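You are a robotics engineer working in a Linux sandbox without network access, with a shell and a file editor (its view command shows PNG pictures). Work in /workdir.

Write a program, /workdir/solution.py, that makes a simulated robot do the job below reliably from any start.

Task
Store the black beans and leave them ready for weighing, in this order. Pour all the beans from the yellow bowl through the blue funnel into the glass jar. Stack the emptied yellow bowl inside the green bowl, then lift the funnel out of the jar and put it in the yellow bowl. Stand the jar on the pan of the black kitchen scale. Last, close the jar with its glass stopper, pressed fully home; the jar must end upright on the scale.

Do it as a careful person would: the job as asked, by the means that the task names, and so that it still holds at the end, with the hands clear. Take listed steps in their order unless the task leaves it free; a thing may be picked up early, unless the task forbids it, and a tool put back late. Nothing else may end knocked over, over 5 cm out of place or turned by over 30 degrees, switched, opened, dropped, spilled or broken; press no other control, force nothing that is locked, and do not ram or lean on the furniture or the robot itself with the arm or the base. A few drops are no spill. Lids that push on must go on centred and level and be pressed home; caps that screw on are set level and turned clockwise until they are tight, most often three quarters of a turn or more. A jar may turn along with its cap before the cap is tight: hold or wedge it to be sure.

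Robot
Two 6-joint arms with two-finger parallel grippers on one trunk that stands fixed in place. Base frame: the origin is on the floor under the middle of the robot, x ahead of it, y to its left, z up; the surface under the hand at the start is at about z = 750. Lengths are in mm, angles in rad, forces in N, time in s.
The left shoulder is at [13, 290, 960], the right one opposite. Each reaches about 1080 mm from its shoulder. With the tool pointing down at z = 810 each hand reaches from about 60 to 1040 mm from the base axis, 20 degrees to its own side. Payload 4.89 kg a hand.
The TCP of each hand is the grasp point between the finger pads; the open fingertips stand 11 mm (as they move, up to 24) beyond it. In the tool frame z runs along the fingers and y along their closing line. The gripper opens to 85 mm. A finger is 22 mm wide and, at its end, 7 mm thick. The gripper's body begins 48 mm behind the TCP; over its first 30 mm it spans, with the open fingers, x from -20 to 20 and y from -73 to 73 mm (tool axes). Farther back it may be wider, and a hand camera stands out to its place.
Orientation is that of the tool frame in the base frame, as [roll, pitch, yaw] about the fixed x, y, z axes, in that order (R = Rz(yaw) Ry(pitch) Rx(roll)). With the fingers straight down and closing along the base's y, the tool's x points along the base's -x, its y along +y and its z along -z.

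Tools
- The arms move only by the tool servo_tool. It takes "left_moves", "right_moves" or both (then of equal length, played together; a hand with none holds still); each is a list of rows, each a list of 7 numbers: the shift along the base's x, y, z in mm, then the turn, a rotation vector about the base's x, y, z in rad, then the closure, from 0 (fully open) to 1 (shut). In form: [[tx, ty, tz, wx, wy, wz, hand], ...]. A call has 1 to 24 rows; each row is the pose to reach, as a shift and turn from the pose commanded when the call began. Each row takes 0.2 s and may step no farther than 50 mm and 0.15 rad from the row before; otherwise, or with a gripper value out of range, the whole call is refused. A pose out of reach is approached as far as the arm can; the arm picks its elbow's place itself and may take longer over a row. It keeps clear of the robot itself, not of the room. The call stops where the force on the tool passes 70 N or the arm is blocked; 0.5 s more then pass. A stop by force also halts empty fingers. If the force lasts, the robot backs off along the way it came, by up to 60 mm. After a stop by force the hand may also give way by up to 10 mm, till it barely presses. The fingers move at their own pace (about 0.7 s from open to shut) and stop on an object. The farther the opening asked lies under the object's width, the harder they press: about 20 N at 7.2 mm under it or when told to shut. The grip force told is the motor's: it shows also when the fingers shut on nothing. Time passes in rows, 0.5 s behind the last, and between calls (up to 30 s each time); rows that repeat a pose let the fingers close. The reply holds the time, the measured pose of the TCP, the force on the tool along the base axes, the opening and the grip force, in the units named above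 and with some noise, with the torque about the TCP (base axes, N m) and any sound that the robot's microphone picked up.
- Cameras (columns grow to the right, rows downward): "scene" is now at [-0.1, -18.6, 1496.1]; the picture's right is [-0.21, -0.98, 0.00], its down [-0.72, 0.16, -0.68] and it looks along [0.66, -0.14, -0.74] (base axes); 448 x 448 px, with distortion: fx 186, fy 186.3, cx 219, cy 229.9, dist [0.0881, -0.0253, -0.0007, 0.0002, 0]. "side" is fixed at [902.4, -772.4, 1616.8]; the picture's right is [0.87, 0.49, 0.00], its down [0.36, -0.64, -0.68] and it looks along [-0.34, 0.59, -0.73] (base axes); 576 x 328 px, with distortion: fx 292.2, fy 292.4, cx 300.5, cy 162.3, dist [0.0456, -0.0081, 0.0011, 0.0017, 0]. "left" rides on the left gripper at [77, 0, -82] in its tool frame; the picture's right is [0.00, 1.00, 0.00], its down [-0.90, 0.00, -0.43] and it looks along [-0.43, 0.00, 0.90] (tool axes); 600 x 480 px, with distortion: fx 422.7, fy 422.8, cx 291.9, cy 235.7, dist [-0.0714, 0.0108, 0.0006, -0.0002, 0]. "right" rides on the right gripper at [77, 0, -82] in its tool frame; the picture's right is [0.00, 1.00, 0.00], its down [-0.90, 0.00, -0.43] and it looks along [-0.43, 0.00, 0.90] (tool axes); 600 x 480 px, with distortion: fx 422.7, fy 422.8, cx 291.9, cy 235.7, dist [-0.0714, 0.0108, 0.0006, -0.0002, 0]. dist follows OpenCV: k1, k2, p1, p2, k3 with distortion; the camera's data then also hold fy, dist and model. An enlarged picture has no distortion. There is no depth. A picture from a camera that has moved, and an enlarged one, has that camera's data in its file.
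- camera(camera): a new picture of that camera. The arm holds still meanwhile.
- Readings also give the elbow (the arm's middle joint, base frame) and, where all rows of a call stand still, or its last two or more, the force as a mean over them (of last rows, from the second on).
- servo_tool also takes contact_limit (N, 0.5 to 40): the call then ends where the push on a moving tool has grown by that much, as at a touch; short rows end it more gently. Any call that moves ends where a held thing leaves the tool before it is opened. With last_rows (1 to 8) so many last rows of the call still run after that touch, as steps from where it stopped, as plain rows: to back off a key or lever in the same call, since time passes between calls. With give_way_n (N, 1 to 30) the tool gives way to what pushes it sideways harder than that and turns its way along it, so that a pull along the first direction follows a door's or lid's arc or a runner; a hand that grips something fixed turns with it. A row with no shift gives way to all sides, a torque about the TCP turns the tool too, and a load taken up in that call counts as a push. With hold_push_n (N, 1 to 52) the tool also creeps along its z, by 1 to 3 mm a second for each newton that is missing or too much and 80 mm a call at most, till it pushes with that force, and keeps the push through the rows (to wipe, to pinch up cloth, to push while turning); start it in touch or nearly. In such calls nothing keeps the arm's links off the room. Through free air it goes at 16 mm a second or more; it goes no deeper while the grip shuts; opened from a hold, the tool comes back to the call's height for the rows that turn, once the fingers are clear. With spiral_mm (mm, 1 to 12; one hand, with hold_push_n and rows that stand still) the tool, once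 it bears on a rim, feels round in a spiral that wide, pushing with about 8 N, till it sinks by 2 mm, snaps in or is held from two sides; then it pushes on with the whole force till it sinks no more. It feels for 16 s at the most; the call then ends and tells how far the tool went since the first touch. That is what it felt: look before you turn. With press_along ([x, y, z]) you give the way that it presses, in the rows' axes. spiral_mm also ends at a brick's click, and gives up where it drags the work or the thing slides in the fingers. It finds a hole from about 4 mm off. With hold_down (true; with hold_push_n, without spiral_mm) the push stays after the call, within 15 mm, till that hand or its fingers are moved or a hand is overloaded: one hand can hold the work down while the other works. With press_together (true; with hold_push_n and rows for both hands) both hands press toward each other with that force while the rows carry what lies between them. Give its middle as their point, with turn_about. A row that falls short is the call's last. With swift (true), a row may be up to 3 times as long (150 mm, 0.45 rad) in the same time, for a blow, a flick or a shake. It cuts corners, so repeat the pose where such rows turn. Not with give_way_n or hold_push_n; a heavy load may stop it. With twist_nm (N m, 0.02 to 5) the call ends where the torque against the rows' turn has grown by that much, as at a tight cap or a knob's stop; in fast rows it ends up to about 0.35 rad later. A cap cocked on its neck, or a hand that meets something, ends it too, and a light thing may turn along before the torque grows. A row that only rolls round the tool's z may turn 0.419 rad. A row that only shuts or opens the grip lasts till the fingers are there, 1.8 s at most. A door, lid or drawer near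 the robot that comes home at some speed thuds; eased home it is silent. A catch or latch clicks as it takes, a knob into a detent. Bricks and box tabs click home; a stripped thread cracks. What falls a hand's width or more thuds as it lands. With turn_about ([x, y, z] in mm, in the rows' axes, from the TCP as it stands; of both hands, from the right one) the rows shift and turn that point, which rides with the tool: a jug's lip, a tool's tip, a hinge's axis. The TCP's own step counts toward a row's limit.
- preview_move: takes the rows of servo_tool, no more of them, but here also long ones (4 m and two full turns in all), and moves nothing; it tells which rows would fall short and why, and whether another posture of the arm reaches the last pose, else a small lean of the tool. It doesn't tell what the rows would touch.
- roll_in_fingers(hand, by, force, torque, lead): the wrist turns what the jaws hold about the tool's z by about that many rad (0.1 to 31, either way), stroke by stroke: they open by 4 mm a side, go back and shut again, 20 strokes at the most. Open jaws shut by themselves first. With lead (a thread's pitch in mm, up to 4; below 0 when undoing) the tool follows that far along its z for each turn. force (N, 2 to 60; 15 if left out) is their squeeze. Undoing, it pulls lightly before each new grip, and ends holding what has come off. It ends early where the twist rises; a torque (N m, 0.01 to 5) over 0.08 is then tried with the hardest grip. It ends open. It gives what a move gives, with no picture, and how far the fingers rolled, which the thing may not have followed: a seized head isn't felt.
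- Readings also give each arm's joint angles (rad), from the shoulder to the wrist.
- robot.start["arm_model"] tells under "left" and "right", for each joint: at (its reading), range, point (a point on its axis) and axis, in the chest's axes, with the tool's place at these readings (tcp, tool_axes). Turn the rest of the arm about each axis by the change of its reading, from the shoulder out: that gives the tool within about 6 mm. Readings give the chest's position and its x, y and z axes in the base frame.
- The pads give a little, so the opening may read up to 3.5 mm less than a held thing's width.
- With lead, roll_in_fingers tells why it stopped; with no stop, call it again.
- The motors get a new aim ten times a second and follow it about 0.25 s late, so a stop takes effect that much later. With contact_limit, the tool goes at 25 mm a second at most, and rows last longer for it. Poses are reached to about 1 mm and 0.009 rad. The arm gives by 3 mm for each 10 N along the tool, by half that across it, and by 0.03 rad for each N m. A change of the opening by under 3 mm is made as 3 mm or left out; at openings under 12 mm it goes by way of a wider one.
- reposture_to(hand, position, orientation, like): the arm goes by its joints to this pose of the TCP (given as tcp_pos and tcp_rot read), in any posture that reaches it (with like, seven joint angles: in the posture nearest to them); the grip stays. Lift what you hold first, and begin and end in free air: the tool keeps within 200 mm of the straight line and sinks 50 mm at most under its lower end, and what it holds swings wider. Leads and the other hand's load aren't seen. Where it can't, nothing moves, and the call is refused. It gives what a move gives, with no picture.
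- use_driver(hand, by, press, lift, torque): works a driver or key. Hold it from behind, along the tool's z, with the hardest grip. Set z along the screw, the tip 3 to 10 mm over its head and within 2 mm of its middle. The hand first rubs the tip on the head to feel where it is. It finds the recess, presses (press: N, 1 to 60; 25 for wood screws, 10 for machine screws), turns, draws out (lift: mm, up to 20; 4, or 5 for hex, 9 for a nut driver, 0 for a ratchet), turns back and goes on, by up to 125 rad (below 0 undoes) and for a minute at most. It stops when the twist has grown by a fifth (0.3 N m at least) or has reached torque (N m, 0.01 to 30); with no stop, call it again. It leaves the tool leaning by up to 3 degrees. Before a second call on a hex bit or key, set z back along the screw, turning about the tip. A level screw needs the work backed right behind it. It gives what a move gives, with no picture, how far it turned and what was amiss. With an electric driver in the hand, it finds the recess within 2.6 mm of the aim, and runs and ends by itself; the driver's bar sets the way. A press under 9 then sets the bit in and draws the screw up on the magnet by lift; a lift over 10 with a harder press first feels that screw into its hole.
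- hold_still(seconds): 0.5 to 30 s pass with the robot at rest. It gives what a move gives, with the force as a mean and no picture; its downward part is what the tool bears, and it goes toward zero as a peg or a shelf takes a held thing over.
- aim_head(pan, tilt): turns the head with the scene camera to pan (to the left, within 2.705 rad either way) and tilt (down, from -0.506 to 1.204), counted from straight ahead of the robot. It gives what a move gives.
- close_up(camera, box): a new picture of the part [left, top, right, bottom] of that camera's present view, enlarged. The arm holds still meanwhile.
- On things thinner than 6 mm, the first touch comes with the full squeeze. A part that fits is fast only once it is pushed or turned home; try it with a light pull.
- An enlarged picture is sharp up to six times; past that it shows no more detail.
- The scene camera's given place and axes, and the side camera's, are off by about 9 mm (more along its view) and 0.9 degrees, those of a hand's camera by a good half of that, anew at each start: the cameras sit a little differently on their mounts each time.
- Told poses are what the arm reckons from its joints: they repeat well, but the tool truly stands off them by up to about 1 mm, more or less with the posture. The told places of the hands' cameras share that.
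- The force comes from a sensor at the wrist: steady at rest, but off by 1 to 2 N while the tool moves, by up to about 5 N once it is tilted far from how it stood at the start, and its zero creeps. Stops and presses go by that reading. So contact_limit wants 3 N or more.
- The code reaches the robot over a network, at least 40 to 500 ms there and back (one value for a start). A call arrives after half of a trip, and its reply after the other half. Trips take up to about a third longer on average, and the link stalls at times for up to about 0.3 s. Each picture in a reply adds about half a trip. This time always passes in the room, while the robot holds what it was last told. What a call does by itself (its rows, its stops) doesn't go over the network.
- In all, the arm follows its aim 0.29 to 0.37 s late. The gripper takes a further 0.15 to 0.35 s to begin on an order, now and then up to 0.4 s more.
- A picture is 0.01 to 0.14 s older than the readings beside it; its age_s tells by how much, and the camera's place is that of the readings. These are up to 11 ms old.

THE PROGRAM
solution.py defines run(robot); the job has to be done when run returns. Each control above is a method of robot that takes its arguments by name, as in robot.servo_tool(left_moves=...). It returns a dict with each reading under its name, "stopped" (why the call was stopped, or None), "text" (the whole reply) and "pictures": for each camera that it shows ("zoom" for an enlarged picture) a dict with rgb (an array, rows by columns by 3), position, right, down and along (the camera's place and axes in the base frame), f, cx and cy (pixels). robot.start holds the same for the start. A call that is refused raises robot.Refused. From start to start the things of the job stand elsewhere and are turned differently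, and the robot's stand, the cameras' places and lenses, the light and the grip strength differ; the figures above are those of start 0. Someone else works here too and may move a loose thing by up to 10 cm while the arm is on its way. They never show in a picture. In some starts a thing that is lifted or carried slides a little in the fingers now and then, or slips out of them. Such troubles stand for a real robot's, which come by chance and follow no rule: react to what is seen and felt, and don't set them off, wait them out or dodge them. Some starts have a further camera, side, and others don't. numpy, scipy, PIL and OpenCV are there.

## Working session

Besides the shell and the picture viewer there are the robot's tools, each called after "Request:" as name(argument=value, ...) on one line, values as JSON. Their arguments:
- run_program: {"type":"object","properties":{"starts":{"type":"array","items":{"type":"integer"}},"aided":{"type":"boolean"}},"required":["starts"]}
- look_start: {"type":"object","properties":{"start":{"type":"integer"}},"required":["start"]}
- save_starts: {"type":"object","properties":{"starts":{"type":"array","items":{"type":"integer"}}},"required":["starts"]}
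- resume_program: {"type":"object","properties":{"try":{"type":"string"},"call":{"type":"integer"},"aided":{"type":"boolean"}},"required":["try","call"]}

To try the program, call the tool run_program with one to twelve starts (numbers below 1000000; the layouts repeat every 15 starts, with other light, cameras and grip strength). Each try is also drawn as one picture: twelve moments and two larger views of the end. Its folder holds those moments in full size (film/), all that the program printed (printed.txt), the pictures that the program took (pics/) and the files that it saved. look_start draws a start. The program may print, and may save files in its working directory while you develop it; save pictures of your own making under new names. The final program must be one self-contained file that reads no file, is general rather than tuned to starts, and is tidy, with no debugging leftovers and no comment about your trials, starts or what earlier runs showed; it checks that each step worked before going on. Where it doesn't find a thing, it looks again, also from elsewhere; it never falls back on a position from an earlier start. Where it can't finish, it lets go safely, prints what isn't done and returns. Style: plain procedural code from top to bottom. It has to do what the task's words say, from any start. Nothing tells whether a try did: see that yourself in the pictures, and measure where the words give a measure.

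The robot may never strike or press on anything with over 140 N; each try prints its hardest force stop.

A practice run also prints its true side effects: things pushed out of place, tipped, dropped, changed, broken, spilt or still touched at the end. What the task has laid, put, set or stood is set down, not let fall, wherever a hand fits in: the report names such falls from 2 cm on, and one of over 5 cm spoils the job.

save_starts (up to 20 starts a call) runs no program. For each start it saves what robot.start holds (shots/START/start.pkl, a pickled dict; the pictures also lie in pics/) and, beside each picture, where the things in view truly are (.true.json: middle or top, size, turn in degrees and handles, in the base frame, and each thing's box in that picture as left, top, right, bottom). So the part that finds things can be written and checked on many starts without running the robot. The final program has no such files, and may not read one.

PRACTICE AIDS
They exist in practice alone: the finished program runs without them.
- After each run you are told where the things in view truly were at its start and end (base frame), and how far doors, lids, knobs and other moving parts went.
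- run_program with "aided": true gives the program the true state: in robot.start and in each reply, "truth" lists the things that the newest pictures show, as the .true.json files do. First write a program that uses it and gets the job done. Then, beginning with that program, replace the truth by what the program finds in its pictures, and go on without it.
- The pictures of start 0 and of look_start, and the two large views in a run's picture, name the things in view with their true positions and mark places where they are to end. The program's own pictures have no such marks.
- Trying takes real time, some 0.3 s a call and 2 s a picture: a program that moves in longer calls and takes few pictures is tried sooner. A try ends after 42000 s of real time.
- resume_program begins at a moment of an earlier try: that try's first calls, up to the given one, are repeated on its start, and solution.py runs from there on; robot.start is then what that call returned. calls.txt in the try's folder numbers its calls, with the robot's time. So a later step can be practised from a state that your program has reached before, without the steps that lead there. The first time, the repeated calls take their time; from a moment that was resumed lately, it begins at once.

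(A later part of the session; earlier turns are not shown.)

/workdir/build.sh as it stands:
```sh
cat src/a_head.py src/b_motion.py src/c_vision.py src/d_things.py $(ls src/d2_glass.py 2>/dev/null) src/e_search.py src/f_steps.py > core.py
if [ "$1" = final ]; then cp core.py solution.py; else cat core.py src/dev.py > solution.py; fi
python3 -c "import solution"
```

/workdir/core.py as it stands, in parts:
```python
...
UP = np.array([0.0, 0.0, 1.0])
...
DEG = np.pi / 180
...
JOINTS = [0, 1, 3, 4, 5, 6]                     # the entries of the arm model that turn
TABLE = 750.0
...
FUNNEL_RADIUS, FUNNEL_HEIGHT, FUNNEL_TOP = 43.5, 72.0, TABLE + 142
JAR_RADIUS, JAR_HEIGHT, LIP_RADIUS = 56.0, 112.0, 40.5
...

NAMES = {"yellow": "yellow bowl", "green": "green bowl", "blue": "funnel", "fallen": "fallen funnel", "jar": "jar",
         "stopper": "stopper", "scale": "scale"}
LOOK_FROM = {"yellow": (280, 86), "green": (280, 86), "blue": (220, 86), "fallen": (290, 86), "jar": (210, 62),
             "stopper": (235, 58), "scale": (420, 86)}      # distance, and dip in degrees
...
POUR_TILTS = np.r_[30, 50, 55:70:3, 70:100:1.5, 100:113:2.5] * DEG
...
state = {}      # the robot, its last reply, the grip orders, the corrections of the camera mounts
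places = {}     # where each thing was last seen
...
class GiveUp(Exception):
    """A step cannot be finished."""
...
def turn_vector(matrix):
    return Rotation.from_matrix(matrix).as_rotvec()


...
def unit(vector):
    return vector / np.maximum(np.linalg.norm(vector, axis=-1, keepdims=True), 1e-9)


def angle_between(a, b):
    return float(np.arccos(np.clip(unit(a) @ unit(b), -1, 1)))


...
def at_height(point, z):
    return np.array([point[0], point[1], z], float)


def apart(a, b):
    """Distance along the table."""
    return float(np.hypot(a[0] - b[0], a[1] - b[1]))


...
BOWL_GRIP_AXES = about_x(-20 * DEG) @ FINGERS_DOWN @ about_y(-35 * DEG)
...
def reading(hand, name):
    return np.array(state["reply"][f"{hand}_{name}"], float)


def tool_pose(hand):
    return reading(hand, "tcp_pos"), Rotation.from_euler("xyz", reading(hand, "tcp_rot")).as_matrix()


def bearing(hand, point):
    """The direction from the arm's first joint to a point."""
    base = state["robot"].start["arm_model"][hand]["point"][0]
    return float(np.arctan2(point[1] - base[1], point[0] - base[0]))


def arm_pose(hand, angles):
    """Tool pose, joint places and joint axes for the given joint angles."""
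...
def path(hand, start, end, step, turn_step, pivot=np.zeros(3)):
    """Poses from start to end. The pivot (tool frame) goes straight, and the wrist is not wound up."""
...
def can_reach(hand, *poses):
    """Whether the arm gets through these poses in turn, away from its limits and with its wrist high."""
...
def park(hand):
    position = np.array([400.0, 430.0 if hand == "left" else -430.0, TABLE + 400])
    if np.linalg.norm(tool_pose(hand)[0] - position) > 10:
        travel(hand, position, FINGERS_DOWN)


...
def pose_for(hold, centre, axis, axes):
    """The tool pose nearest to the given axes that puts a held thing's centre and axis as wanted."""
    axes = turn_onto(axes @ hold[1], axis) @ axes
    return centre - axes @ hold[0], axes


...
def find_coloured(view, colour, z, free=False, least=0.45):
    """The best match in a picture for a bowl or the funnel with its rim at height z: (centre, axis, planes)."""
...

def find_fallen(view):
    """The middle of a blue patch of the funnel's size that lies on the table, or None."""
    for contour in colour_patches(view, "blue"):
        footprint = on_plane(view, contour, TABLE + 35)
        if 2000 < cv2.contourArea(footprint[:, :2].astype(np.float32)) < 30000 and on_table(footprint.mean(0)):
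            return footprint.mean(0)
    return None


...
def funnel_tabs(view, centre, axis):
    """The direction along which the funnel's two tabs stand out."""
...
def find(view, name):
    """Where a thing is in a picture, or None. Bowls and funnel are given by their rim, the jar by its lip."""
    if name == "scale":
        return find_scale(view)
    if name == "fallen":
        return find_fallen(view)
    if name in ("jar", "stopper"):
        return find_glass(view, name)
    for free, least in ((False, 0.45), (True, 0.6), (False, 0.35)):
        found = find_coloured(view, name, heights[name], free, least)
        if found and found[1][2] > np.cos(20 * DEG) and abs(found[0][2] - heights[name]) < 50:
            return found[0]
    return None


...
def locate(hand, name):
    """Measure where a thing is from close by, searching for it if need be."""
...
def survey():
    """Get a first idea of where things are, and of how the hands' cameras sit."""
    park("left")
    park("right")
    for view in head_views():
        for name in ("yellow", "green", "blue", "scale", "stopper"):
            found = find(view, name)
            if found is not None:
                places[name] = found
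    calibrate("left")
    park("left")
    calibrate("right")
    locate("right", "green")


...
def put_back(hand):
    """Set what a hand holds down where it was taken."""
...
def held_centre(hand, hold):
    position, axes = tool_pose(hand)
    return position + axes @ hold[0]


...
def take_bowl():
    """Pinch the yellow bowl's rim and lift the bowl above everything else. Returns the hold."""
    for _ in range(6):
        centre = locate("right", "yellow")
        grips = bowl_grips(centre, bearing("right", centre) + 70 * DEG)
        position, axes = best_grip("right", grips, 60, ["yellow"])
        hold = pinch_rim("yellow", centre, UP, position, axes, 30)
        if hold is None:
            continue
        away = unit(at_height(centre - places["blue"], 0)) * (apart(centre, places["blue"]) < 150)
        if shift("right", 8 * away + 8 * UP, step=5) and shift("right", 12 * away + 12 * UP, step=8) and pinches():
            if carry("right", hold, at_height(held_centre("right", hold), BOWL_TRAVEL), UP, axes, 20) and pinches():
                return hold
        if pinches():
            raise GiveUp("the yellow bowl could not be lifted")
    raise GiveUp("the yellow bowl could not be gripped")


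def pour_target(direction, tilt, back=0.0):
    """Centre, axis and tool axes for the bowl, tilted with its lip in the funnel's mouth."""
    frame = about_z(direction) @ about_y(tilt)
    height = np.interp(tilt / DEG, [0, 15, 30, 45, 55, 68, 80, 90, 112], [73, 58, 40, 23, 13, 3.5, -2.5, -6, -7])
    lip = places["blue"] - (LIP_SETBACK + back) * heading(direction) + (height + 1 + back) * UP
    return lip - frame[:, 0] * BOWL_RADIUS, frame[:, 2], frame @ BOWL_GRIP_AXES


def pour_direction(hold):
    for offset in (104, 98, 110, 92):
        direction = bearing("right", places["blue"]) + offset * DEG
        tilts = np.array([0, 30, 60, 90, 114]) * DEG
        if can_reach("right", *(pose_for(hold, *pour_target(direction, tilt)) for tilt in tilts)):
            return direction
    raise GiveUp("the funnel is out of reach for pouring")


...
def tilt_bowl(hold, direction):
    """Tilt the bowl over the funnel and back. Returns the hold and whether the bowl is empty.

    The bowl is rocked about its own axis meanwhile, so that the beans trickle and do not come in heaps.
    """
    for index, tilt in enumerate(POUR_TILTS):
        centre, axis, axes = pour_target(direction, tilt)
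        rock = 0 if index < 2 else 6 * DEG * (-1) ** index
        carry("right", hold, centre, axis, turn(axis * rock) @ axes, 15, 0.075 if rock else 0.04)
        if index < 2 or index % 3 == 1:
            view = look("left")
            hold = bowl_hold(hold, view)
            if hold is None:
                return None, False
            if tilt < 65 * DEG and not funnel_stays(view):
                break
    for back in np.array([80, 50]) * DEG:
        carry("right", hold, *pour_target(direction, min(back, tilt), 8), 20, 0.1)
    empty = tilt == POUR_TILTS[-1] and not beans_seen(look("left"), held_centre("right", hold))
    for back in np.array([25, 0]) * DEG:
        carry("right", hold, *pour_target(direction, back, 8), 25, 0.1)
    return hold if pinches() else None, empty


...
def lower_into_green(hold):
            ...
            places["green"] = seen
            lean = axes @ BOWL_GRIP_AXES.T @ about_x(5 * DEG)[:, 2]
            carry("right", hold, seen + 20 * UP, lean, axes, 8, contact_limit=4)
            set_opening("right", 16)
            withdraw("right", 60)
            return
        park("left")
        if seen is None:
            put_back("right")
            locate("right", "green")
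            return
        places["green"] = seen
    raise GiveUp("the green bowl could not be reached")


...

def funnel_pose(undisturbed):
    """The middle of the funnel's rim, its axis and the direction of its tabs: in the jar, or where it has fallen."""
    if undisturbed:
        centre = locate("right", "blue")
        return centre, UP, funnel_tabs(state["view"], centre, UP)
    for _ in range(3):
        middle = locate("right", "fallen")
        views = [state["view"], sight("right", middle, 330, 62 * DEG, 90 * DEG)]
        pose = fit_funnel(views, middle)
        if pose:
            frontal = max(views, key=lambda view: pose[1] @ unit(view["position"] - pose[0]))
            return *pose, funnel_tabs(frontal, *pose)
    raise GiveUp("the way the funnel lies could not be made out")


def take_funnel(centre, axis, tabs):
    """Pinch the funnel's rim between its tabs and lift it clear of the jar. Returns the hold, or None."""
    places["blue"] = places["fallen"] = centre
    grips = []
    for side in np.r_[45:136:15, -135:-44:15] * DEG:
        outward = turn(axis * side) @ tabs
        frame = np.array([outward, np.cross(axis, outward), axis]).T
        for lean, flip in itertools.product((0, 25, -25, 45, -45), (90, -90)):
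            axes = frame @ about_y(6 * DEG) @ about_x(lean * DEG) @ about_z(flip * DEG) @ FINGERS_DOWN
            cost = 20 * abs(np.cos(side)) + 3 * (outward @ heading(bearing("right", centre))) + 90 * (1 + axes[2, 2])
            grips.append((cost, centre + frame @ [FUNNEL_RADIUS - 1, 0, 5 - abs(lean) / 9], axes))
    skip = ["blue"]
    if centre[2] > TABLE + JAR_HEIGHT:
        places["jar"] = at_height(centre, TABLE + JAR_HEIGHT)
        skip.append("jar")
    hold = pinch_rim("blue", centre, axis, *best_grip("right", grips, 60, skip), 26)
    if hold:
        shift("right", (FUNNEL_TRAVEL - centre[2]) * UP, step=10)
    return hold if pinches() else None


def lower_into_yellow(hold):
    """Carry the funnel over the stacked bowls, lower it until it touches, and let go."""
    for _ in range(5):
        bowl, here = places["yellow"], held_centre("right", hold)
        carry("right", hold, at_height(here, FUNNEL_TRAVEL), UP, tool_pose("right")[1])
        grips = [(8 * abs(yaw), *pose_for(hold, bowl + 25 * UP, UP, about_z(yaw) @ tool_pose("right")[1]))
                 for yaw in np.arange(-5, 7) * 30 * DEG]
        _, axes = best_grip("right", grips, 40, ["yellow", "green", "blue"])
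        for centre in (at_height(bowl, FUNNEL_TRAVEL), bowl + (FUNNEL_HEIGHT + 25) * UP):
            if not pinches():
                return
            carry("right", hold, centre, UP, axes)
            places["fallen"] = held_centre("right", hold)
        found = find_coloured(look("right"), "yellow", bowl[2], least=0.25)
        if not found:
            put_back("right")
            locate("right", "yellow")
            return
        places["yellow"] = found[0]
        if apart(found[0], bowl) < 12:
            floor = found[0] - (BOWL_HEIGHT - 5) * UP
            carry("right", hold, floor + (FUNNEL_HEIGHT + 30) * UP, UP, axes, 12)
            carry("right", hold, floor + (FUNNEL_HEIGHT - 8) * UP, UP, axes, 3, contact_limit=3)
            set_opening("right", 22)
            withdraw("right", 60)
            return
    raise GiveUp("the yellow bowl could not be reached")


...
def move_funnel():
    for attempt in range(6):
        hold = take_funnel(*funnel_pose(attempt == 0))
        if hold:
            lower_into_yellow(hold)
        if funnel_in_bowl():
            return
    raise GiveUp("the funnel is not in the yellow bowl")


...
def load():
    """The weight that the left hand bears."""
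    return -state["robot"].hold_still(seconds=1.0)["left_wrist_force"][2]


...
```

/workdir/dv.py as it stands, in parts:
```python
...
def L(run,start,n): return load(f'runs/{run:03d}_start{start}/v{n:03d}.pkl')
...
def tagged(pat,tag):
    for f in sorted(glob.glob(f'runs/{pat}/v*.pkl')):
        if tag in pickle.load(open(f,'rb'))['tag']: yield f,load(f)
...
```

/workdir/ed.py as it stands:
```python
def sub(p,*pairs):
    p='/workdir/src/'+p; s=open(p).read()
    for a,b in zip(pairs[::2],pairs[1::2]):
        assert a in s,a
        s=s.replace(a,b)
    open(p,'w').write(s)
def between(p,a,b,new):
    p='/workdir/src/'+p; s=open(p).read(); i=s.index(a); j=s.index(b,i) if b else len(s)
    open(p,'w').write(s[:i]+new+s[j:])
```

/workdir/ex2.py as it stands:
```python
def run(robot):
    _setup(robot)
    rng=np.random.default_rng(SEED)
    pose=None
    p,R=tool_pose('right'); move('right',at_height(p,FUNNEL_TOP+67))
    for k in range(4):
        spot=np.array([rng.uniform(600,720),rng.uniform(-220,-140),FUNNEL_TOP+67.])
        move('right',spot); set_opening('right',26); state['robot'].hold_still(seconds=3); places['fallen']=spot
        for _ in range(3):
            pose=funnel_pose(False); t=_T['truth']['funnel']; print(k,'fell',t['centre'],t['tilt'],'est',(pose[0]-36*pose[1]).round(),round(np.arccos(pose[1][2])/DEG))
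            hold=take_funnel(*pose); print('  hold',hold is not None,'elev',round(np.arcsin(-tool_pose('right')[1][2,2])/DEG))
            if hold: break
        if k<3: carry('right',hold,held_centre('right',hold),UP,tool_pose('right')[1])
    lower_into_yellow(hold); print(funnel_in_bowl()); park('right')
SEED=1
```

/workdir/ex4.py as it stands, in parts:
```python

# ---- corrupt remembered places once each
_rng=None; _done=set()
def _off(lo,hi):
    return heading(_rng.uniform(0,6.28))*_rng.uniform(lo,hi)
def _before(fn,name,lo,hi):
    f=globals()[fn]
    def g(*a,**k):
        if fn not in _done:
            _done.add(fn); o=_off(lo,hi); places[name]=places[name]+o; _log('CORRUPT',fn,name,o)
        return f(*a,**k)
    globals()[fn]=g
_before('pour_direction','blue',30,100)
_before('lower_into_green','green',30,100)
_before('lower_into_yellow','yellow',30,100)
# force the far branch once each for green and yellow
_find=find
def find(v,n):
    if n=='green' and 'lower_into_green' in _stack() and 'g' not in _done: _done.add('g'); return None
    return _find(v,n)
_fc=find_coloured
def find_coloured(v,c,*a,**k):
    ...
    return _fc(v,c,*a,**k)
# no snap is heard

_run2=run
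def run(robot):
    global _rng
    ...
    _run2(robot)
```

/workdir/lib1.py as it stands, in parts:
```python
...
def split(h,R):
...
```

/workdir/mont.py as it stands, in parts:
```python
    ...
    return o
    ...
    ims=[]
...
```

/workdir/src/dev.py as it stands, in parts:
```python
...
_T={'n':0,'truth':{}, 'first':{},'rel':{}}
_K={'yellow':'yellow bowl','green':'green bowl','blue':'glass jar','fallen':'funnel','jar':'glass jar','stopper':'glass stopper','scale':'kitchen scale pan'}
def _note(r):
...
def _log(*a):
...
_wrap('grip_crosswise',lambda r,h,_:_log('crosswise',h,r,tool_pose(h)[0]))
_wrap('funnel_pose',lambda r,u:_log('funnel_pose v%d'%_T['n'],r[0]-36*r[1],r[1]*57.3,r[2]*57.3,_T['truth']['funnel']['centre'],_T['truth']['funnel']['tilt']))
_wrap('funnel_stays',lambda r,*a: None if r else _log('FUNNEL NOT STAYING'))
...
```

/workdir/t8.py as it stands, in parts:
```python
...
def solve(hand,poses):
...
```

Request:
run_program(starts=[9,11,6,0,2,14], aided=true)

```text
start 9: the program ran to its end; ended at 585 s after 320 calls; force stops 0; side effects: none; picture: runs/024_start9/film.png
truly, at the start (base frame, mm): bowl middle [548.0, -17.0, 779.0], turned 90.0 degrees; glass jar middle [673.0, -28.0, 806.0], turned 85.0 degrees; green bowl top [846.0, -194.0, 755.0], turned -156.0 degrees; funnel middle [673.0, -32.0, 856.0], turned 90.0 degrees; yellow bowl top [548.0, -17.0, 755.0], turned 90.0 degrees; kitchen scale pan top [370.0, -50.0, 768.0], turned -180.0 degrees; glass stopper middle [648.0, 313.0, 772.0], turned 90.0 degrees
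truly, at the end (base frame, mm): bowl middle [842.0, -194.0, 793.0], turned 85.0 degrees; glass jar middle [370.0, -50.0, 824.0], turned 83.0 degrees; green bowl top [846.0, -194.0, 755.0], turned -156.0 degrees; funnel middle [847.0, -199.0, 805.0], turned 95.0 degrees; yellow bowl top [839.0, -194.0, 769.0], turned 85.0 degrees; kitchen scale pan top [370.0, -50.0, 768.0], turned -180.0 degrees
truly, parts that move: kitchen scale tare button slides from 0 (shut) to 2 (open) mm: -0 at the start, -0 to -0 on the way, -0 at the end
104 FUNNEL NOT STAYING
246 PUT BACK right lower_into_green<g:green<stack_bowls<stack_bowls
360 PUT BACK right lower_into_yellow<g:yellow<move_funnel
469 servo stopped in row 5 (right hand): the held thing left the tool  [] [673.2, -26.8, 895.2] [0.3, -0.1, -0.1] w 66.0 move<lower_onto_scale<move_ja
real 618 pics 93

start 11: the program ran to its end; ended at 218 s after 137 calls; force stops 0; side effects: none; picture: runs/024_start11/film.png
truly, at the start (base frame, mm): bowl middle [648.0, 22.0, 779.0], turned 90.0 degrees; glass jar middle [773.0, 11.0, 806.0], turned 85.0 degrees; green bowl top [555.0, -298.0, 755.0], turned 24.0 degrees; funnel middle [773.0, 7.0, 856.0], turned 90.0 degrees; yellow bowl top [648.0, 22.0, 755.0], turned 90.0 degrees; kitchen scale pan top [470.0, -11.0, 768.0], turned -180.0 degrees; bowl middle [555.0, -298.0, 779.0], turned 24.0 degrees
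truly, at the end (base frame, mm): bowl middle [641.0, 47.0, 779.0], turned 102.0 degrees; glass jar middle [773.0, 11.0, 806.0], turned 85.0 degrees; green bowl top [555.0, -298.0, 755.0], turned 24.0 degrees; funnel middle [773.0, 7.0, 855.0], turned 86.0 degrees; yellow bowl top [641.0, 47.0, 755.0], turned 102.0 degrees; kitchen scale pan top [470.0, -11.0, 768.0], turned -180.0 degrees; bowl middle [555.0, -298.0, 779.0], turned 24.0 degrees
truly, parts that move: kitchen scale tare button slides from 0 (shut) to 2 (open) mm: -0 at the start, -0 to -0 on the way, -0 at the end
97 FUNNEL NOT STAYING
Not done: pour the beans, stack the bowls, put the funnel in the bowl, stand the jar on the scale, close the jar (the funnel is out of reach for pouring).
212 PUT BACK right 
real 266 pics 50

start 6: the program ran to its end; ended at 664 s after 371 calls; force stops 0; side effects: none; picture: runs/024_start6/film.png
truly, at the start (base frame, mm): bowl middle [695.0, 0.0, 779.0], turned 2.0 degrees; glass jar middle [723.0, -207.0, 806.0], turned 85.0 degrees; green bowl top [897.0, -431.0, 755.0], turned 32.0 degrees; funnel middle [723.0, -211.0, 856.0], turned 90.0 degrees; yellow bowl top [695.0, 0.0, 755.0], turned 2.0 degrees; kitchen scale pan top [420.0, -229.0, 768.0], turned -180.0 degrees
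truly, at the end (base frame, mm): bowl middle [897.0, -431.0, 791.0], turned -5.0 degrees; glass jar middle [420.0, -228.0, 824.0], turned 87.0 degrees; green bowl top [897.0, -431.0, 755.0], turned 32.0 degrees; funnel middle [894.0, -434.0, 803.0], turned 92.0 degrees; yellow bowl top [897.0, -431.0, 767.0], turned -5.0 degrees; kitchen scale pan top [420.0, -229.0, 768.0], turned -180.0 degrees; glass stopper middle [420.0, -228.0, 888.0], turned 90.0 degrees; kitchen scale middle [420.0, -211.0, 759.0], turned -180.0 degrees
truly, parts that move: kitchen scale tare button slides from 0 (shut) to 2 (open) mm: -0 at the start, -0 to -0 on the way, -0 at the end
104 FUNNEL NOT STAYING
256 PUT BACK right lower_into_green<g:green<stack_bowls<stack_bowls
376 PUT BACK right lower_into_yellow<g:yellow<move_funnel
real 670 pics 110

start 0: the program ran to its end; ended at 505 s after 303 calls; force stops 0; side effects: none; picture: runs/024_start0/film.png
truly, at the start (base frame, mm): bowl middle [671.0, -11.0, 779.0], turned 91.0 degrees; glass jar middle [723.0, -169.0, 806.0], turned 85.0 degrees; green bowl top [787.0, -492.0, 755.0], turned 125.0 degrees; funnel middle [723.0, -173.0, 856.0], turned 90.0 degrees; yellow bowl top [671.0, -11.0, 755.0], turned 91.0 degrees; kitchen scale pan top [420.0, -191.0, 768.0], turned -180.0 degrees
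truly, at the end (base frame, mm): bowl middle [787.0, -490.0, 792.0], turned 73.0 degrees; glass jar middle [721.0, -167.0, 806.0], turned 86.0 degrees; green bowl top [787.0, -492.0, 755.0], turned 124.0 degrees; funnel middle [720.0, -172.0, 855.0], turned 87.0 degrees; yellow bowl top [787.0, -489.0, 768.0], turned 73.0 degrees; kitchen scale pan top [420.0, -191.0, 768.0], turned -180.0 degrees
truly, parts that move: kitchen scale tare button slides from 0 (shut) to 2 (open) mm: -0 at the start, -0 to -0 on the way, -0 at the end
102 FUNNEL NOT STAYING
255 PUT BACK right lower_into_green<g:green<stack_bowls<stack_bowls
374 PUT BACK right lower_into_yellow<g:yellow<move_funnel
Not done: put the funnel in the bowl, stand the jar on the scale, close the jar (the fallen funnel was not found).
real 524 pics 101

start 2: the program ran to its end; ended at 590 s after 301 calls; force stops 0; side effects: none; picture: runs/024_start2/film.png
truly, at the start (base frame, mm): bowl middle [632.0, 78.0, 779.0], turned 145.0 degrees; glass jar middle [673.0, -151.0, 806.0], turned 85.0 degrees; green bowl top [563.0, -353.0, 755.0], turned 135.0 degrees; funnel middle [673.0, -155.0, 856.0], turned 90.0 degrees; yellow bowl top [632.0, 78.0, 755.0], turned 145.0 degrees; kitchen scale pan top [370.0, -173.0, 768.0], turned -180.0 degrees; bowl middle [563.0, -353.0, 779.0], turned 135.0 degrees; kitchen scale tare button middle [315.0, -69.0, 769.0], slid to -0.0 (shut 0.0, open 2.0)
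truly, at the end (base frame, mm): bowl middle [560.0, -352.0, 790.0], turned 157.0 degrees; glass jar middle [367.0, -175.0, 824.0], turned 87.0 degrees; green bowl top [563.0, -353.0, 755.0], turned 134.0 degrees; funnel middle [561.0, -357.0, 802.0], turned 88.0 degrees; yellow bowl top [558.0, -351.0, 766.0], turned 157.0 degrees; kitchen scale pan top [370.0, -173.0, 768.0], turned -180.0 degrees; glass stopper middle [367.0, -175.0, 888.0], turned 90.0 degrees; bowl middle [563.0, -353.0, 779.0], turned 134.0 degrees
truly, parts that move: kitchen scale tare button slides from 0 (shut) to 2 (open) mm: -0 at the start, -0 to -0 on the way, -0 at the end
115 FUNNEL NOT STAYING
273 PUT BACK right lower_into_green<g:green<stack_bowls<stack_bowls
377 MOVED v69 glass jar [673.0, -151.0, 806.0] -> [670.0, -150.0, 806.0] tilt 0 lower_into_yellow<g:yellow<move_funnel
394 PUT BACK right lower_into_yellow<g:yellow<move_funnel
real 614 pics 89

start 14: the program ran to its end; ended at 540 s after 350 calls; force stops 0; side effects: none; picture: runs/024_start14/film.png
truly, at the start (base frame, mm): bowl middle [654.0, -188.0, 779.0], turned 6.0 degrees; glass jar middle [673.0, -19.0, 806.0], turned 85.0 degrees; green bowl top [578.0, -450.0, 755.0], turned -152.0 degrees; funnel middle [673.0, -23.0, 856.0], turned 90.0 degrees; yellow bowl top [654.0, -188.0, 755.0], turned 6.0 degrees; kitchen scale pan top [370.0, -41.0, 768.0], turned -180.0 degrees; bowl middle [578.0, -450.0, 779.0], turned -152.0 degrees
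truly, at the end (base frame, mm): bowl middle [578.0, -450.0, 788.0], turned 8.0 degrees; glass jar middle [371.0, -44.0, 824.0], turned 86.0 degrees; green bowl top [578.0, -450.0, 755.0], turned -150.0 degrees; funnel middle [576.0, -455.0, 800.0], turned 87.0 degrees; yellow bowl top [578.0, -450.0, 764.0], turned 8.0 degrees; kitchen scale pan top [370.0, -41.0, 768.0], turned -180.0 degrees; bowl middle [578.0, -450.0, 779.0], turned -150.0 degrees
truly, parts that move: kitchen scale tare button slides from 0 (shut) to 2 (open) mm: -0 at the start, -0 to -0 on the way, -0 at the end
96 FUNNEL NOT STAYING
222 PUT BACK right lower_into_green<g:green<stack_bowls<stack_bowls
239 MOVED v58 yellow bowl [656.0, -185.0, 755.0] -> [562.0, -161.0, 755.0] tilt None rim_seen<pinch_rim<take_bowl<stack_bowls<stack_bowls
338 PUT BACK right lower_into_yellow<g:yellow<move_funnel
real 596 pics 103
```

```bash
cd /workdir && sed -n '/CORRUPT pour/,$p' runs/024_start11/log.txt | cut -c1-190 | head -20; echo; sed -n '/PUT BACK right lower_into_y/,$p' runs/024_start0/log.txt | cut -c1-190 | head; echo; sed -n '/PUT BACK right lower_into_y/,/scale/p' runs/024_start6/log.txt | cut -c1-190 | head -14;  python3 dv.py 24 4 1280 0/73:b 74:b 75:b 76:b 77:b 78:b 79:b 80:b
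```

```text
90 CORRUPT pour_direction blue [47.4, 77.4, 0.0]
97 INHAND v20 yellow bowl [38.9, -42.8, 63.7] tilt None
97 held v21 yellow [9.7, -60.3, 23.4] [-32.3, -19.6, -43.0] tilt 1.8 err ([-0.4, -1.6, -0.2], 1) w 4.4
97 FUNNEL NOT STAYING
105 locate v23 left blue [772.8, 10.9, 892.0] err [-0.2, -0.1]
141 INHAND v34 yellow bowl [34.5, -43.7, 68.8] tilt None
141 held v35 yellow [8.8, -60.9, 25.5] [-28.6, -19.0, -45.9] tilt 70.5 err ([-0.1, -0.3, 1.1], 70) w 4.0
169 INHAND v44 yellow bowl [32.4, -44.0, 69.5] tilt None
175 INHAND v46 yellow bowl [29.0, -44.3, 72.2] tilt None
175 held v47 yellow [7.4, -60.8, 27.2] [-24.8, -18.5, -48.2] tilt 99.2 err ([0.4, -0.5, 0.7], 99) w 3.6
187 beans_seen v50 -> True
208 servo stopped in row 8 (right hand): TOUCH  [] [583.1, 4.1, 817.6] [4.0, 1.8, 0.5] w 3.2 move<put_back
212 PUT BACK right 

374 PUT BACK right lower_into_yellow<g:yellow<move_funnel
381 PUT v69 funnel [720.0, -172.0, 855.0] tilt 1
383 locate v70 right yellow [787.4, -489.9, 820.0] err [0.4, -0.9]
385 funnel_in_bowl v71 -> False

376 PUT BACK right lower_into_yellow<g:yellow<move_funnel
383 PUT v67 funnel [721.0, -208.0, 856.0] tilt 2
385 locate v68 right yellow [896.9, -429.7, 820.1] err [-0.1, 1.3]
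387 funnel_in_bowl v69 -> False
482 locate v94 right fallen [726.2, -205.8, 785.0] err [5.2, 2.2]
491 funnel_pose v95 [721.3, -202.4, 855.0] [1.0, -2.1, 57.3] [0.7, -57.3, -2.1] [721.0, -208.0, 856.0] 2
505 grip right 5.3
513 INHAND v98 funnel [-5.3, 36.1, 45.8] tilt 2
518 servo stopped in row 12 (right hand): TOUCH  [] [854.6, -428.6, 845.1] [-0.6, -0.4, 0.4] w 5.3 move<carry<lower_into_yellow<g:yellow<move_funnel
528 PUT v99 funnel [894.0, -434.0, 803.0] tilt 0
528 funnel_in_bowl v99 -> True
552 locate v104 right scale [420.0, -228.0, 768.0] err [0.0, 1.0]
```

View /workdir/v/a.png

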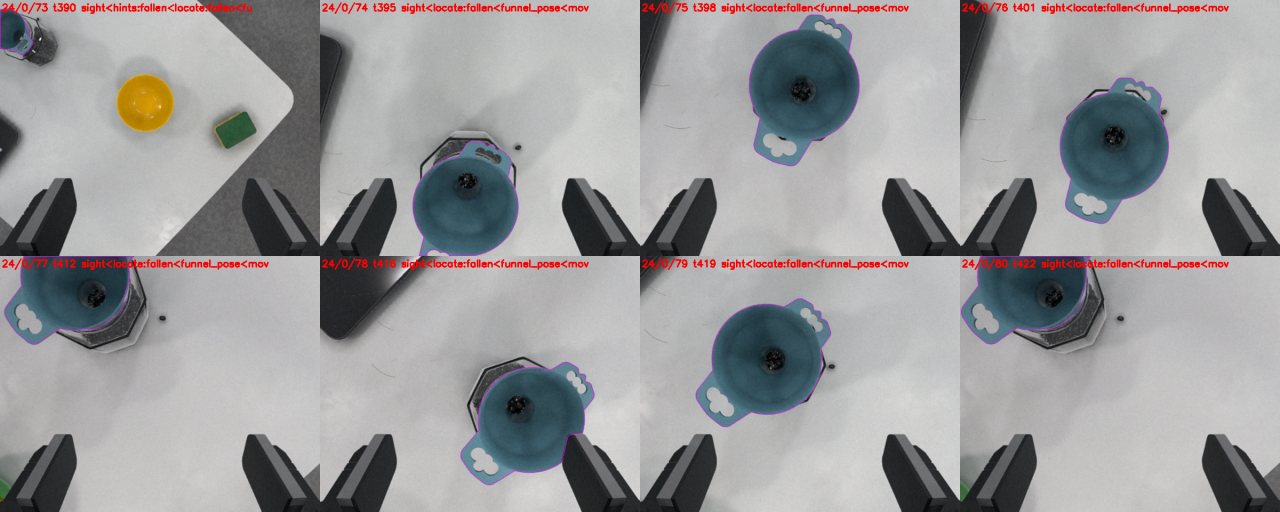

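```bash
cd /workdir && cat t7.py | head -30; cat > t21.py <<'EOF'
from dv import *
import core
st=pickle.load(open('shots/11/start.pkl','rb'))
class R: start=st
d=L(24,11,50)
state.update(robot=R,reply=d['reply']); places.update(d['places'])
def why(hand,*poses):
    limits = np.array(state["robot"].start["arm_model"][hand]["range"])[JOINTS]
    angles, start = reading(hand, "joint angles")[JOINTS], tool_pose(hand)
    out=[]
    for end in poses:
        for position, axes in path(hand, start, end, 120, 0.5):
            for _ in range(25):
                now, now_axes, points, directions = arm_pose(hand, angles)
                error = np.r_[(position - now) / 300, turn_vector(axes @ now_axes.T)]
                if np.linalg.norm(error) < 0.004: break
                jacobian = np.vstack([np.cross(directions, now - points).T / 300, directions.T])
                change = np.linalg.solve(jacobian.T @ jacobian + 1e-4 * np.eye(6), jacobian.T @ error)
                angles = np.clip(angles + change * min(1, 0.4 / np.abs(change).max()), *limits.T)
            else: out.append('fail'); break
        m=np.minimum(angles - limits[:, 0], limits[:, 1] - angles)-[0.1, 0.1, 0.3, 0.1, 0.1, 0.12]
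        out.append('m%.2f(j%d) s%.2f z%.0f'%(m.min(),m.argmin(),np.sin(angles[4]),points[3:,2].min()-TABLE))
        start=end
    return out
for hold in [(np.array([9.7,-60.3,23.4]),unit(np.array([-32.3,-19.6,-43.0]))),(np.array([7.4,-60.8,27.2]),unit(np.array([-24.8,-18.5,-48.2]))),(np.array([7.4,-60.8,30.2]),unit(np.array([-17,-18.5,-51.2])))]:
  for offset in (86,92,104,116,128):
    direction = bearing("right", places["blue"]) + offset * DEG
    print(offset,why('right',*(pose_for(hold, *pour_target(direction, t*DEG)) for t in (0,60,90,114))))
EOF
python3 t21.py
```

```text
from dv import *
import types,core
def fake(start,d):
    st=pickle.load(open(f'shots/{start}/start.pkl','rb'))
    state.update(robot=types.SimpleNamespace(start=st),reply=d['reply'] if d else st)
    places.clear()
    if d: places.update(d['places'])
def ik(hand,*poses):
    limits = np.array(state["robot"].start["arm_model"][hand]["range"])[JOINTS]
    angles, start = reading(hand, "joint angles")[JOINTS], tool_pose(hand)
    print(limits.T)
    for end in poses:
        for position, axes in path(hand, start, end, 120, 0.5):
            for _ in range(25):
                now, now_axes, points, directions = arm_pose(hand, angles)
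                error = np.r_[(position - now) / 300, turn_vector(axes @ now_axes.T)]
                if np.linalg.norm(error) < 0.004: break
                jacobian = np.vstack([np.cross(directions, now - points).T / 300, directions.T])
                change = np.linalg.solve(jacobian.T @ jacobian + 1e-4 * np.eye(6), jacobian.T @ error)
                angles = np.clip(angles + change * min(1, 0.4 / np.abs(change).max()), *limits.T)
            else: print('FAIL')
        print(angles.round(2),points[3:,2].round(),np.sin(angles[4]).round(2))
        start = end
if __name__=='__main__':
    d=load('runs/009_start4/v019.pkl'); fake(4,d); print(reading('right','joint angles'))
    hold=BOWL_GRIP_AXES.T@-BOWL_GRIP_PLACE,BOWL_GRIP_AXES.T@UP
    direction=bearing('right',places['blue'])+108*DEG
    ik('right',*(pose_for(hold,*pour_target(direction,t*DEG)) for t in (0,30,60,90,112)))
86 ['m0.83(j5) s0.75 z325', 'm0.95(j4) s0.94 z344', 'm0.40(j4) s0.62 z295', 'm-0.02(j4) s0.25 z235']
92 ['m0.68(j5) s0.75 z325', 'm0.86(j5) s0.96 z344', 'm0.44(j4) s0.66 z295', 'm0.03(j4) s0.30 z201']
104 ['m0.43(j5) s0.78 z325', 'm0.62(j5) s0.98 z344', 'm0.52(j5) s0.75 z294', 'm0.14(j5) s0.47 z174']
116 ['m0.19(j2) s0.81 z325', 'm0.40(j5) s1.00 z344', 'm0.27(j5) s0.86 z283', 'm-0.07(j5) s0.67 z167']
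128 ['fail', 'm-0.30(j2) s0.85 z-109', 'fail', 'm-0.30(j2) s0.84 z-109', 'fail', 'm-0.10(j3) s0.99 z189', 'fail', 'm-0.10(j3) s0.90 z115']
86 ['m0.86(j5) s0.84 z342', 'm0.78(j4) s0.87 z340', 'm0.23(j4) s0.49 z281', 'fail', 'm-0.10(j4) s0.17 z197']
92 ['m0.74(j5) s0.84 z342', 'm0.82(j4) s0.89 z340', 'm0.27(j4) s0.52 z281', 'fail', 'm-0.10(j4) s0.17 z139']
104 ['m0.49(j5) s0.85 z342', 'm0.62(j5) s0.93 z340', 'm0.42(j4) s0.64 z260', 'fail', 'm-0.12(j5) s0.39 z127']
116 ['m0.27(j5) s0.87 z342', 'm0.38(j5) s0.97 z339', 'm0.18(j5) s0.78 z248', 'fail', 'm-0.12(j5) s0.62 z126']
128 ['fail', 'm-0.11(j2) s0.89 z171', 'm0.17(j5) s0.99 z340', 'm-0.00(j5) s0.91 z242', 'fail', 'm-0.12(j5) s0.86 z184']
86 ['m0.89(j5) s0.91 z353', 'm0.63(j4) s0.79 z330', 'm0.09(j4) s0.36 z263', 'fail', 'm-0.10(j4) s0.17 z210']
92 ['m0.77(j5) s0.90 z353', 'm0.68(j4) s0.82 z330', 'm0.14(j4) s0.40 z244', 'fail', 'm-0.12(j5) s0.17 z96']
104 ['m0.53(j5) s0.90 z353', 'm0.57(j5) s0.88 z330', 'm0.27(j5) s0.55 z218', 'fail', 'm-0.12(j5) s0.39 z91']
116 ['m0.30(j5) s0.90 z353', 'm0.34(j5) s0.94 z330', 'm0.04(j5) s0.73 z209', 'fail', 'm-0.12(j5) s0.65 z147']
128 ['m0.10(j5) s0.91 z353', 'm0.13(j5) s0.98 z330', 'm-0.11(j5) s0.88 z205', 'fail', 'm-0.12(j5) s0.84 z146']
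```

```bash
cd /workdir && python3 - <<'EOF'
import glob,re
for f in sorted(glob.glob('runs/01[5-7]_*/log.txt')+glob.glob('runs/02[1-4]_*/log.txt')):
    L=open(f).read().split('\n'); out=[]
    for l in L:
        m=re.match(r'(\d+) held v\d+ yellow \[(.*?)\] \[(.*?),.*tilt (\S+)',l)
        if m: out.append('%s@%.0f'%(m.group(3),float(m.group(4))))
        if 'beans_seen' in l: out.append('B' if 'True' in l else 'ok')
        if 'SHORT' in l and 'tilt_bowl' in l: out.append('SHORT')
    ax=[float(o.split('@')[0]) for o in out if '@' in o]
    if 'B' in out or (ax and (max(ax)>-28 or min(ax)<-37)): print(f[5:16],' '.join(out))
print(len(glob.glob('runs/01[5-7]_*/log.txt')+glob.glob('runs/02[1-4]_*/log.txt')))
EOF
```

```text
015_start15 -32.5@2 B ok
015_start18 -34.0@4 -31.2@68 -28.6@76 ok -27.8@1
015_start19 -32.4@2 -32.8@30 -32.6@50 -32.4@61 -32.3@70 -32.2@74 -31.9@78 -31.6@83 -30.4@87 -30.6@92 -30.1@96 -30.5@102 ok -28.4@3 -26.2@3
015_start22 -33.5@3 -33.1@70 -32.8@79 B -33.4@1 -33.1@50 -32.5@74 ok -32.2@1 -32.5@1
015_start23 -32.5@2 -32.8@30 -32.4@79 -32.3@83 -32.9@89 -32.2@92 -32.2@102 B -32.7@1 -32.1@70 -31.9@74 -32.1@83 -32.1@92 -32.1@101 ok -32.6@1
015_start25 -29.6@2 -29.8@102 ok -25.3@5
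017_start26 -32.8@2 -32.9@30 -32.3@49 -32.3@61 -33.0@71 B -32.6@0 -32.9@30 -32.2@49 -32.1@61 -32.3@88 ok -32.5@0 -32.4@0
017_start28 -33.2@3 -31.0@58 -30.8@74 -24.9@77 -24.1@102 -24.8@111 ok -25.1@0
021_start4/ -31.9@2 -32.0@61 -28.0@83 ok -24.0@5 -24.1@0
022_start10 -33.6@3 -34.1@1 -33.9@30 -33.8@61 -29.3@69 -30.0@80 -29.8@88 -29.3@110 B -24.4@6 -25.1@51 -24.9@61 -25.0@75 -25.1@79 -24.8@83 -25.1@88 -24.9@97 -22.2@99 ok -21.7@2
022_start11 -31.3@1 -28.1@80 -25.5@100 ok -23.1@3
022_start7/ -32.7@2 -30.7@68 -27.0@76 -27.4@84 -27.4@93 -27.2@97 -27.8@103 ok -23.1@5
023_start11 -32.3@2 -29.3@46 -24.9@79 ok
023_start13 -32.9@2 -30.1@58 -30.1@102 ok -25.7@6 -23.5@3 -19.9@4
024_start11 -32.3@2 -28.6@70 -24.8@99 B
024_start9/ -32.4@2 -30.4@27 ok -27.2@3 -32.3@2
52
```

```bash
cd /workdir && python3 - <<'EOF'
from ed import *
sub('f_steps.py',
'''        away = unit(at_height(centre - places["blue"], 0)) * (apart(centre, places["blue"]) < 150)
''','''        away = unit(at_height(centre - places["blue"], 0)) * (apart(centre, places["blue"]) < 150)
        state["taken"]["right"] = position + 20 * away, axes
''',
'''    for offset in (104, 98, 110, 92):
        direction = bearing("right", places["blue"]) + offset * DEG
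        tilts = np.array([0, 30, 60, 90, 114]) * DEG
''','''    for last, offset in itertools.product((114, 102), (104, 98, 110, 92, 116, 86)):
        direction = bearing("right", places["blue"]) + offset * DEG
        tilts = np.array([0, 30, 60, 90, last]) * DEG
''',
'''        rock = 0 if index < 2 else 6 * DEG * (-1) ** index
''','''        if tilt > 95 * DEG and not can_reach("right", pose_for(hold, centre, axis, axes)):
            break
        rock = 0 if index < 2 else 6 * DEG * (-1) ** index
''',
'''empty = tilt == POUR_TILTS[-1] and''','''empty = tilt > 95 * DEG and''',
'''            park("left")
            return hold
    raise GiveUp("the bowl could not be emptied")''','''            park("left")
            return hold
        if hold and angle_between(hold[1], BOWL_GRIP_AXES[2]) > 5 * DEG:      # it has slid: take it anew
            park("left")
            put_back("right")
            hold = None
    raise GiveUp("the bowl could not be emptied")''',
'''def funnel_pose(undisturbed):
    """The middle of the funnel's rim, its axis and the direction of its tabs: in the jar, or where it has fallen."""
    if undisturbed:
        centre = locate("right", "blue")
        return centre, UP, funnel_tabs(state["view"], centre, UP)
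    for _ in range(3):
        middle = locate("right", "fallen")
''','''def funnel_pose():
    """The middle of the funnel's rim, its axis and the direction of its tabs: in the jar, or where it has fallen."""
    for _ in range(3):
        middle = locate("right", "funnel")
        if middle[2] > TABLE + JAR_HEIGHT:
            places["blue"] = middle
            centre = locate("right", "blue")
            return centre, UP, funnel_tabs(state["view"], centre, UP)
''',
'''    places["blue"] = places["fallen"] = centre''','''    places["blue"] = places["funnel"] = centre''',
'''            places["fallen"] = held_centre("right", hold)''','''            places["funnel"] = held_centre("right", hold)''',
'''    for attempt in range(6):
        hold = take_funnel(*funnel_pose(attempt == 0))
''','''    places["funnel"] = places["blue"]
    for _ in range(6):
        hold = take_funnel(*funnel_pose())
''',
'''            put_back("right")
            locate("right", "yellow")
''','''            put_back("right")
            places["funnel"] = places["blue"]
            locate("right", "yellow")
''')
sub('d_things.py','''def find_fallen(view):
    """The middle of a blue patch of the funnel's size that lies on the table, or None."""
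''','''def find_funnel(view):
    """The middle of the funnel's rim if it stands in the jar, else of a blue patch of its size on the table."""
    upright = find_coloured(view, "blue", FUNNEL_TOP, least=0.5)
    if upright:
        return upright[0]
''')
sub('e_search.py','''    if name == "fallen":
        return find_fallen(view)''','''    if name == "funnel":
        return find_funnel(view)''')
sub('a_head.py','''"blue": "funnel", "fallen": "fallen funnel", "jar": "jar",
         "stopper"''','''"blue": "upright funnel", "funnel": "funnel",
         "jar": "jar", "stopper"''','''"fallen": (290, 86)''','''"funnel": (290, 86)''')
sub('dev.py',"'fallen':'funnel'","'funnel':'funnel'","lambda r,u:_log('funnel_pose","lambda r:_log('funnel_pose")
EOF
sh build.sh; grep -n "fallen" core.py; cat > t22.py <<'EOF'
from dv import *
import collections
# upright test on lying and standing funnels
for pat,tag in (('020_start12','locate:fallen'),('024_start0','locate:fallen'),('024_start6','locate:fallen'),('017_*','locate:blue')):
    out=[]
    for f,d in tagged(pat,tag):
        v=d['view']; sh=0
        for least in (0.8,0.7,0.6,0.5,0.4,0.3):
            if find_coloured(v,'blue',FUNNEL_TOP,least=least): sh=least; break
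        out.append(sh)
    print(pat,out)
EOF
python3 t22.py
```

```text
1005:    """The middle of the funnel's rim, its axis and the direction of its tabs: in the jar, or where it has fallen."""
020_start12 [0, 0, 0, 0, 0, 0, 0, 0, 0, 0, 0]
024_start0 [0, 0, 0.6, 0.7, 0.6, 0, 0.3, 0.6, 0, 0.4, 0.6, 0.5, 0.6, 0.7, 0.6, 0.3, 0.4, 0.6, 0.6, 0, 0, 0, 0.4, 0.5, 0.5, 0.6, 0.6, 0.6, 0, 0]
024_start6 [0, 0.5, 0.5, 0.6, 0.6, 0, 0.5, 0.6, 0, 0.6, 0.6, 0.5, 0.6, 0.6, 0.6, 0, 0, 0.3, 0.5, 0.5, 0.6, 0.5, 0.6, 0.6, 0.6]
017_* [0.5, 0.7, 0.6, 0.7, 0.6, 0.6, 0.6, 0.6, 0.6, 0.6, 0.6, 0.6, 0.6, 0.6, 0.6, 0.6, 0.6, 0.6, 0.5, 0.7, 0.6, 0.3, 0.6, 0.6, 0.5, 0.6, 0.6, 0.6, 0.6, 0.6]
```

```bash
cd /workdir && python3 - <<'EOF'
from ed import *
sub('d_things.py','FUNNEL_TOP, least=0.5)','FUNNEL_TOP, least=0.35)')
s=open('ex4.py').read()
s=s.replace("_run2=run","""# the first look into the bowl shows beans
_bs=beans_seen
def beans_seen(v,c):
    r=_bs(v,c)
    if 'b' not in _done: _done.add('b'); return True
    return r
_run2=run""")
open('ex4.py','w').write(s)
s=open('ex2.py').read().replace("places['fallen']","places['funnel']").replace('funnel_pose(False)','funnel_pose()').replace('SEED=1','SEED=2')
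open('ex2.py','w').write(s)
EOF
sh build.sh && cat ex4.py >> solution.py && python3 -c "import solution"
```

```text
(no output)
```

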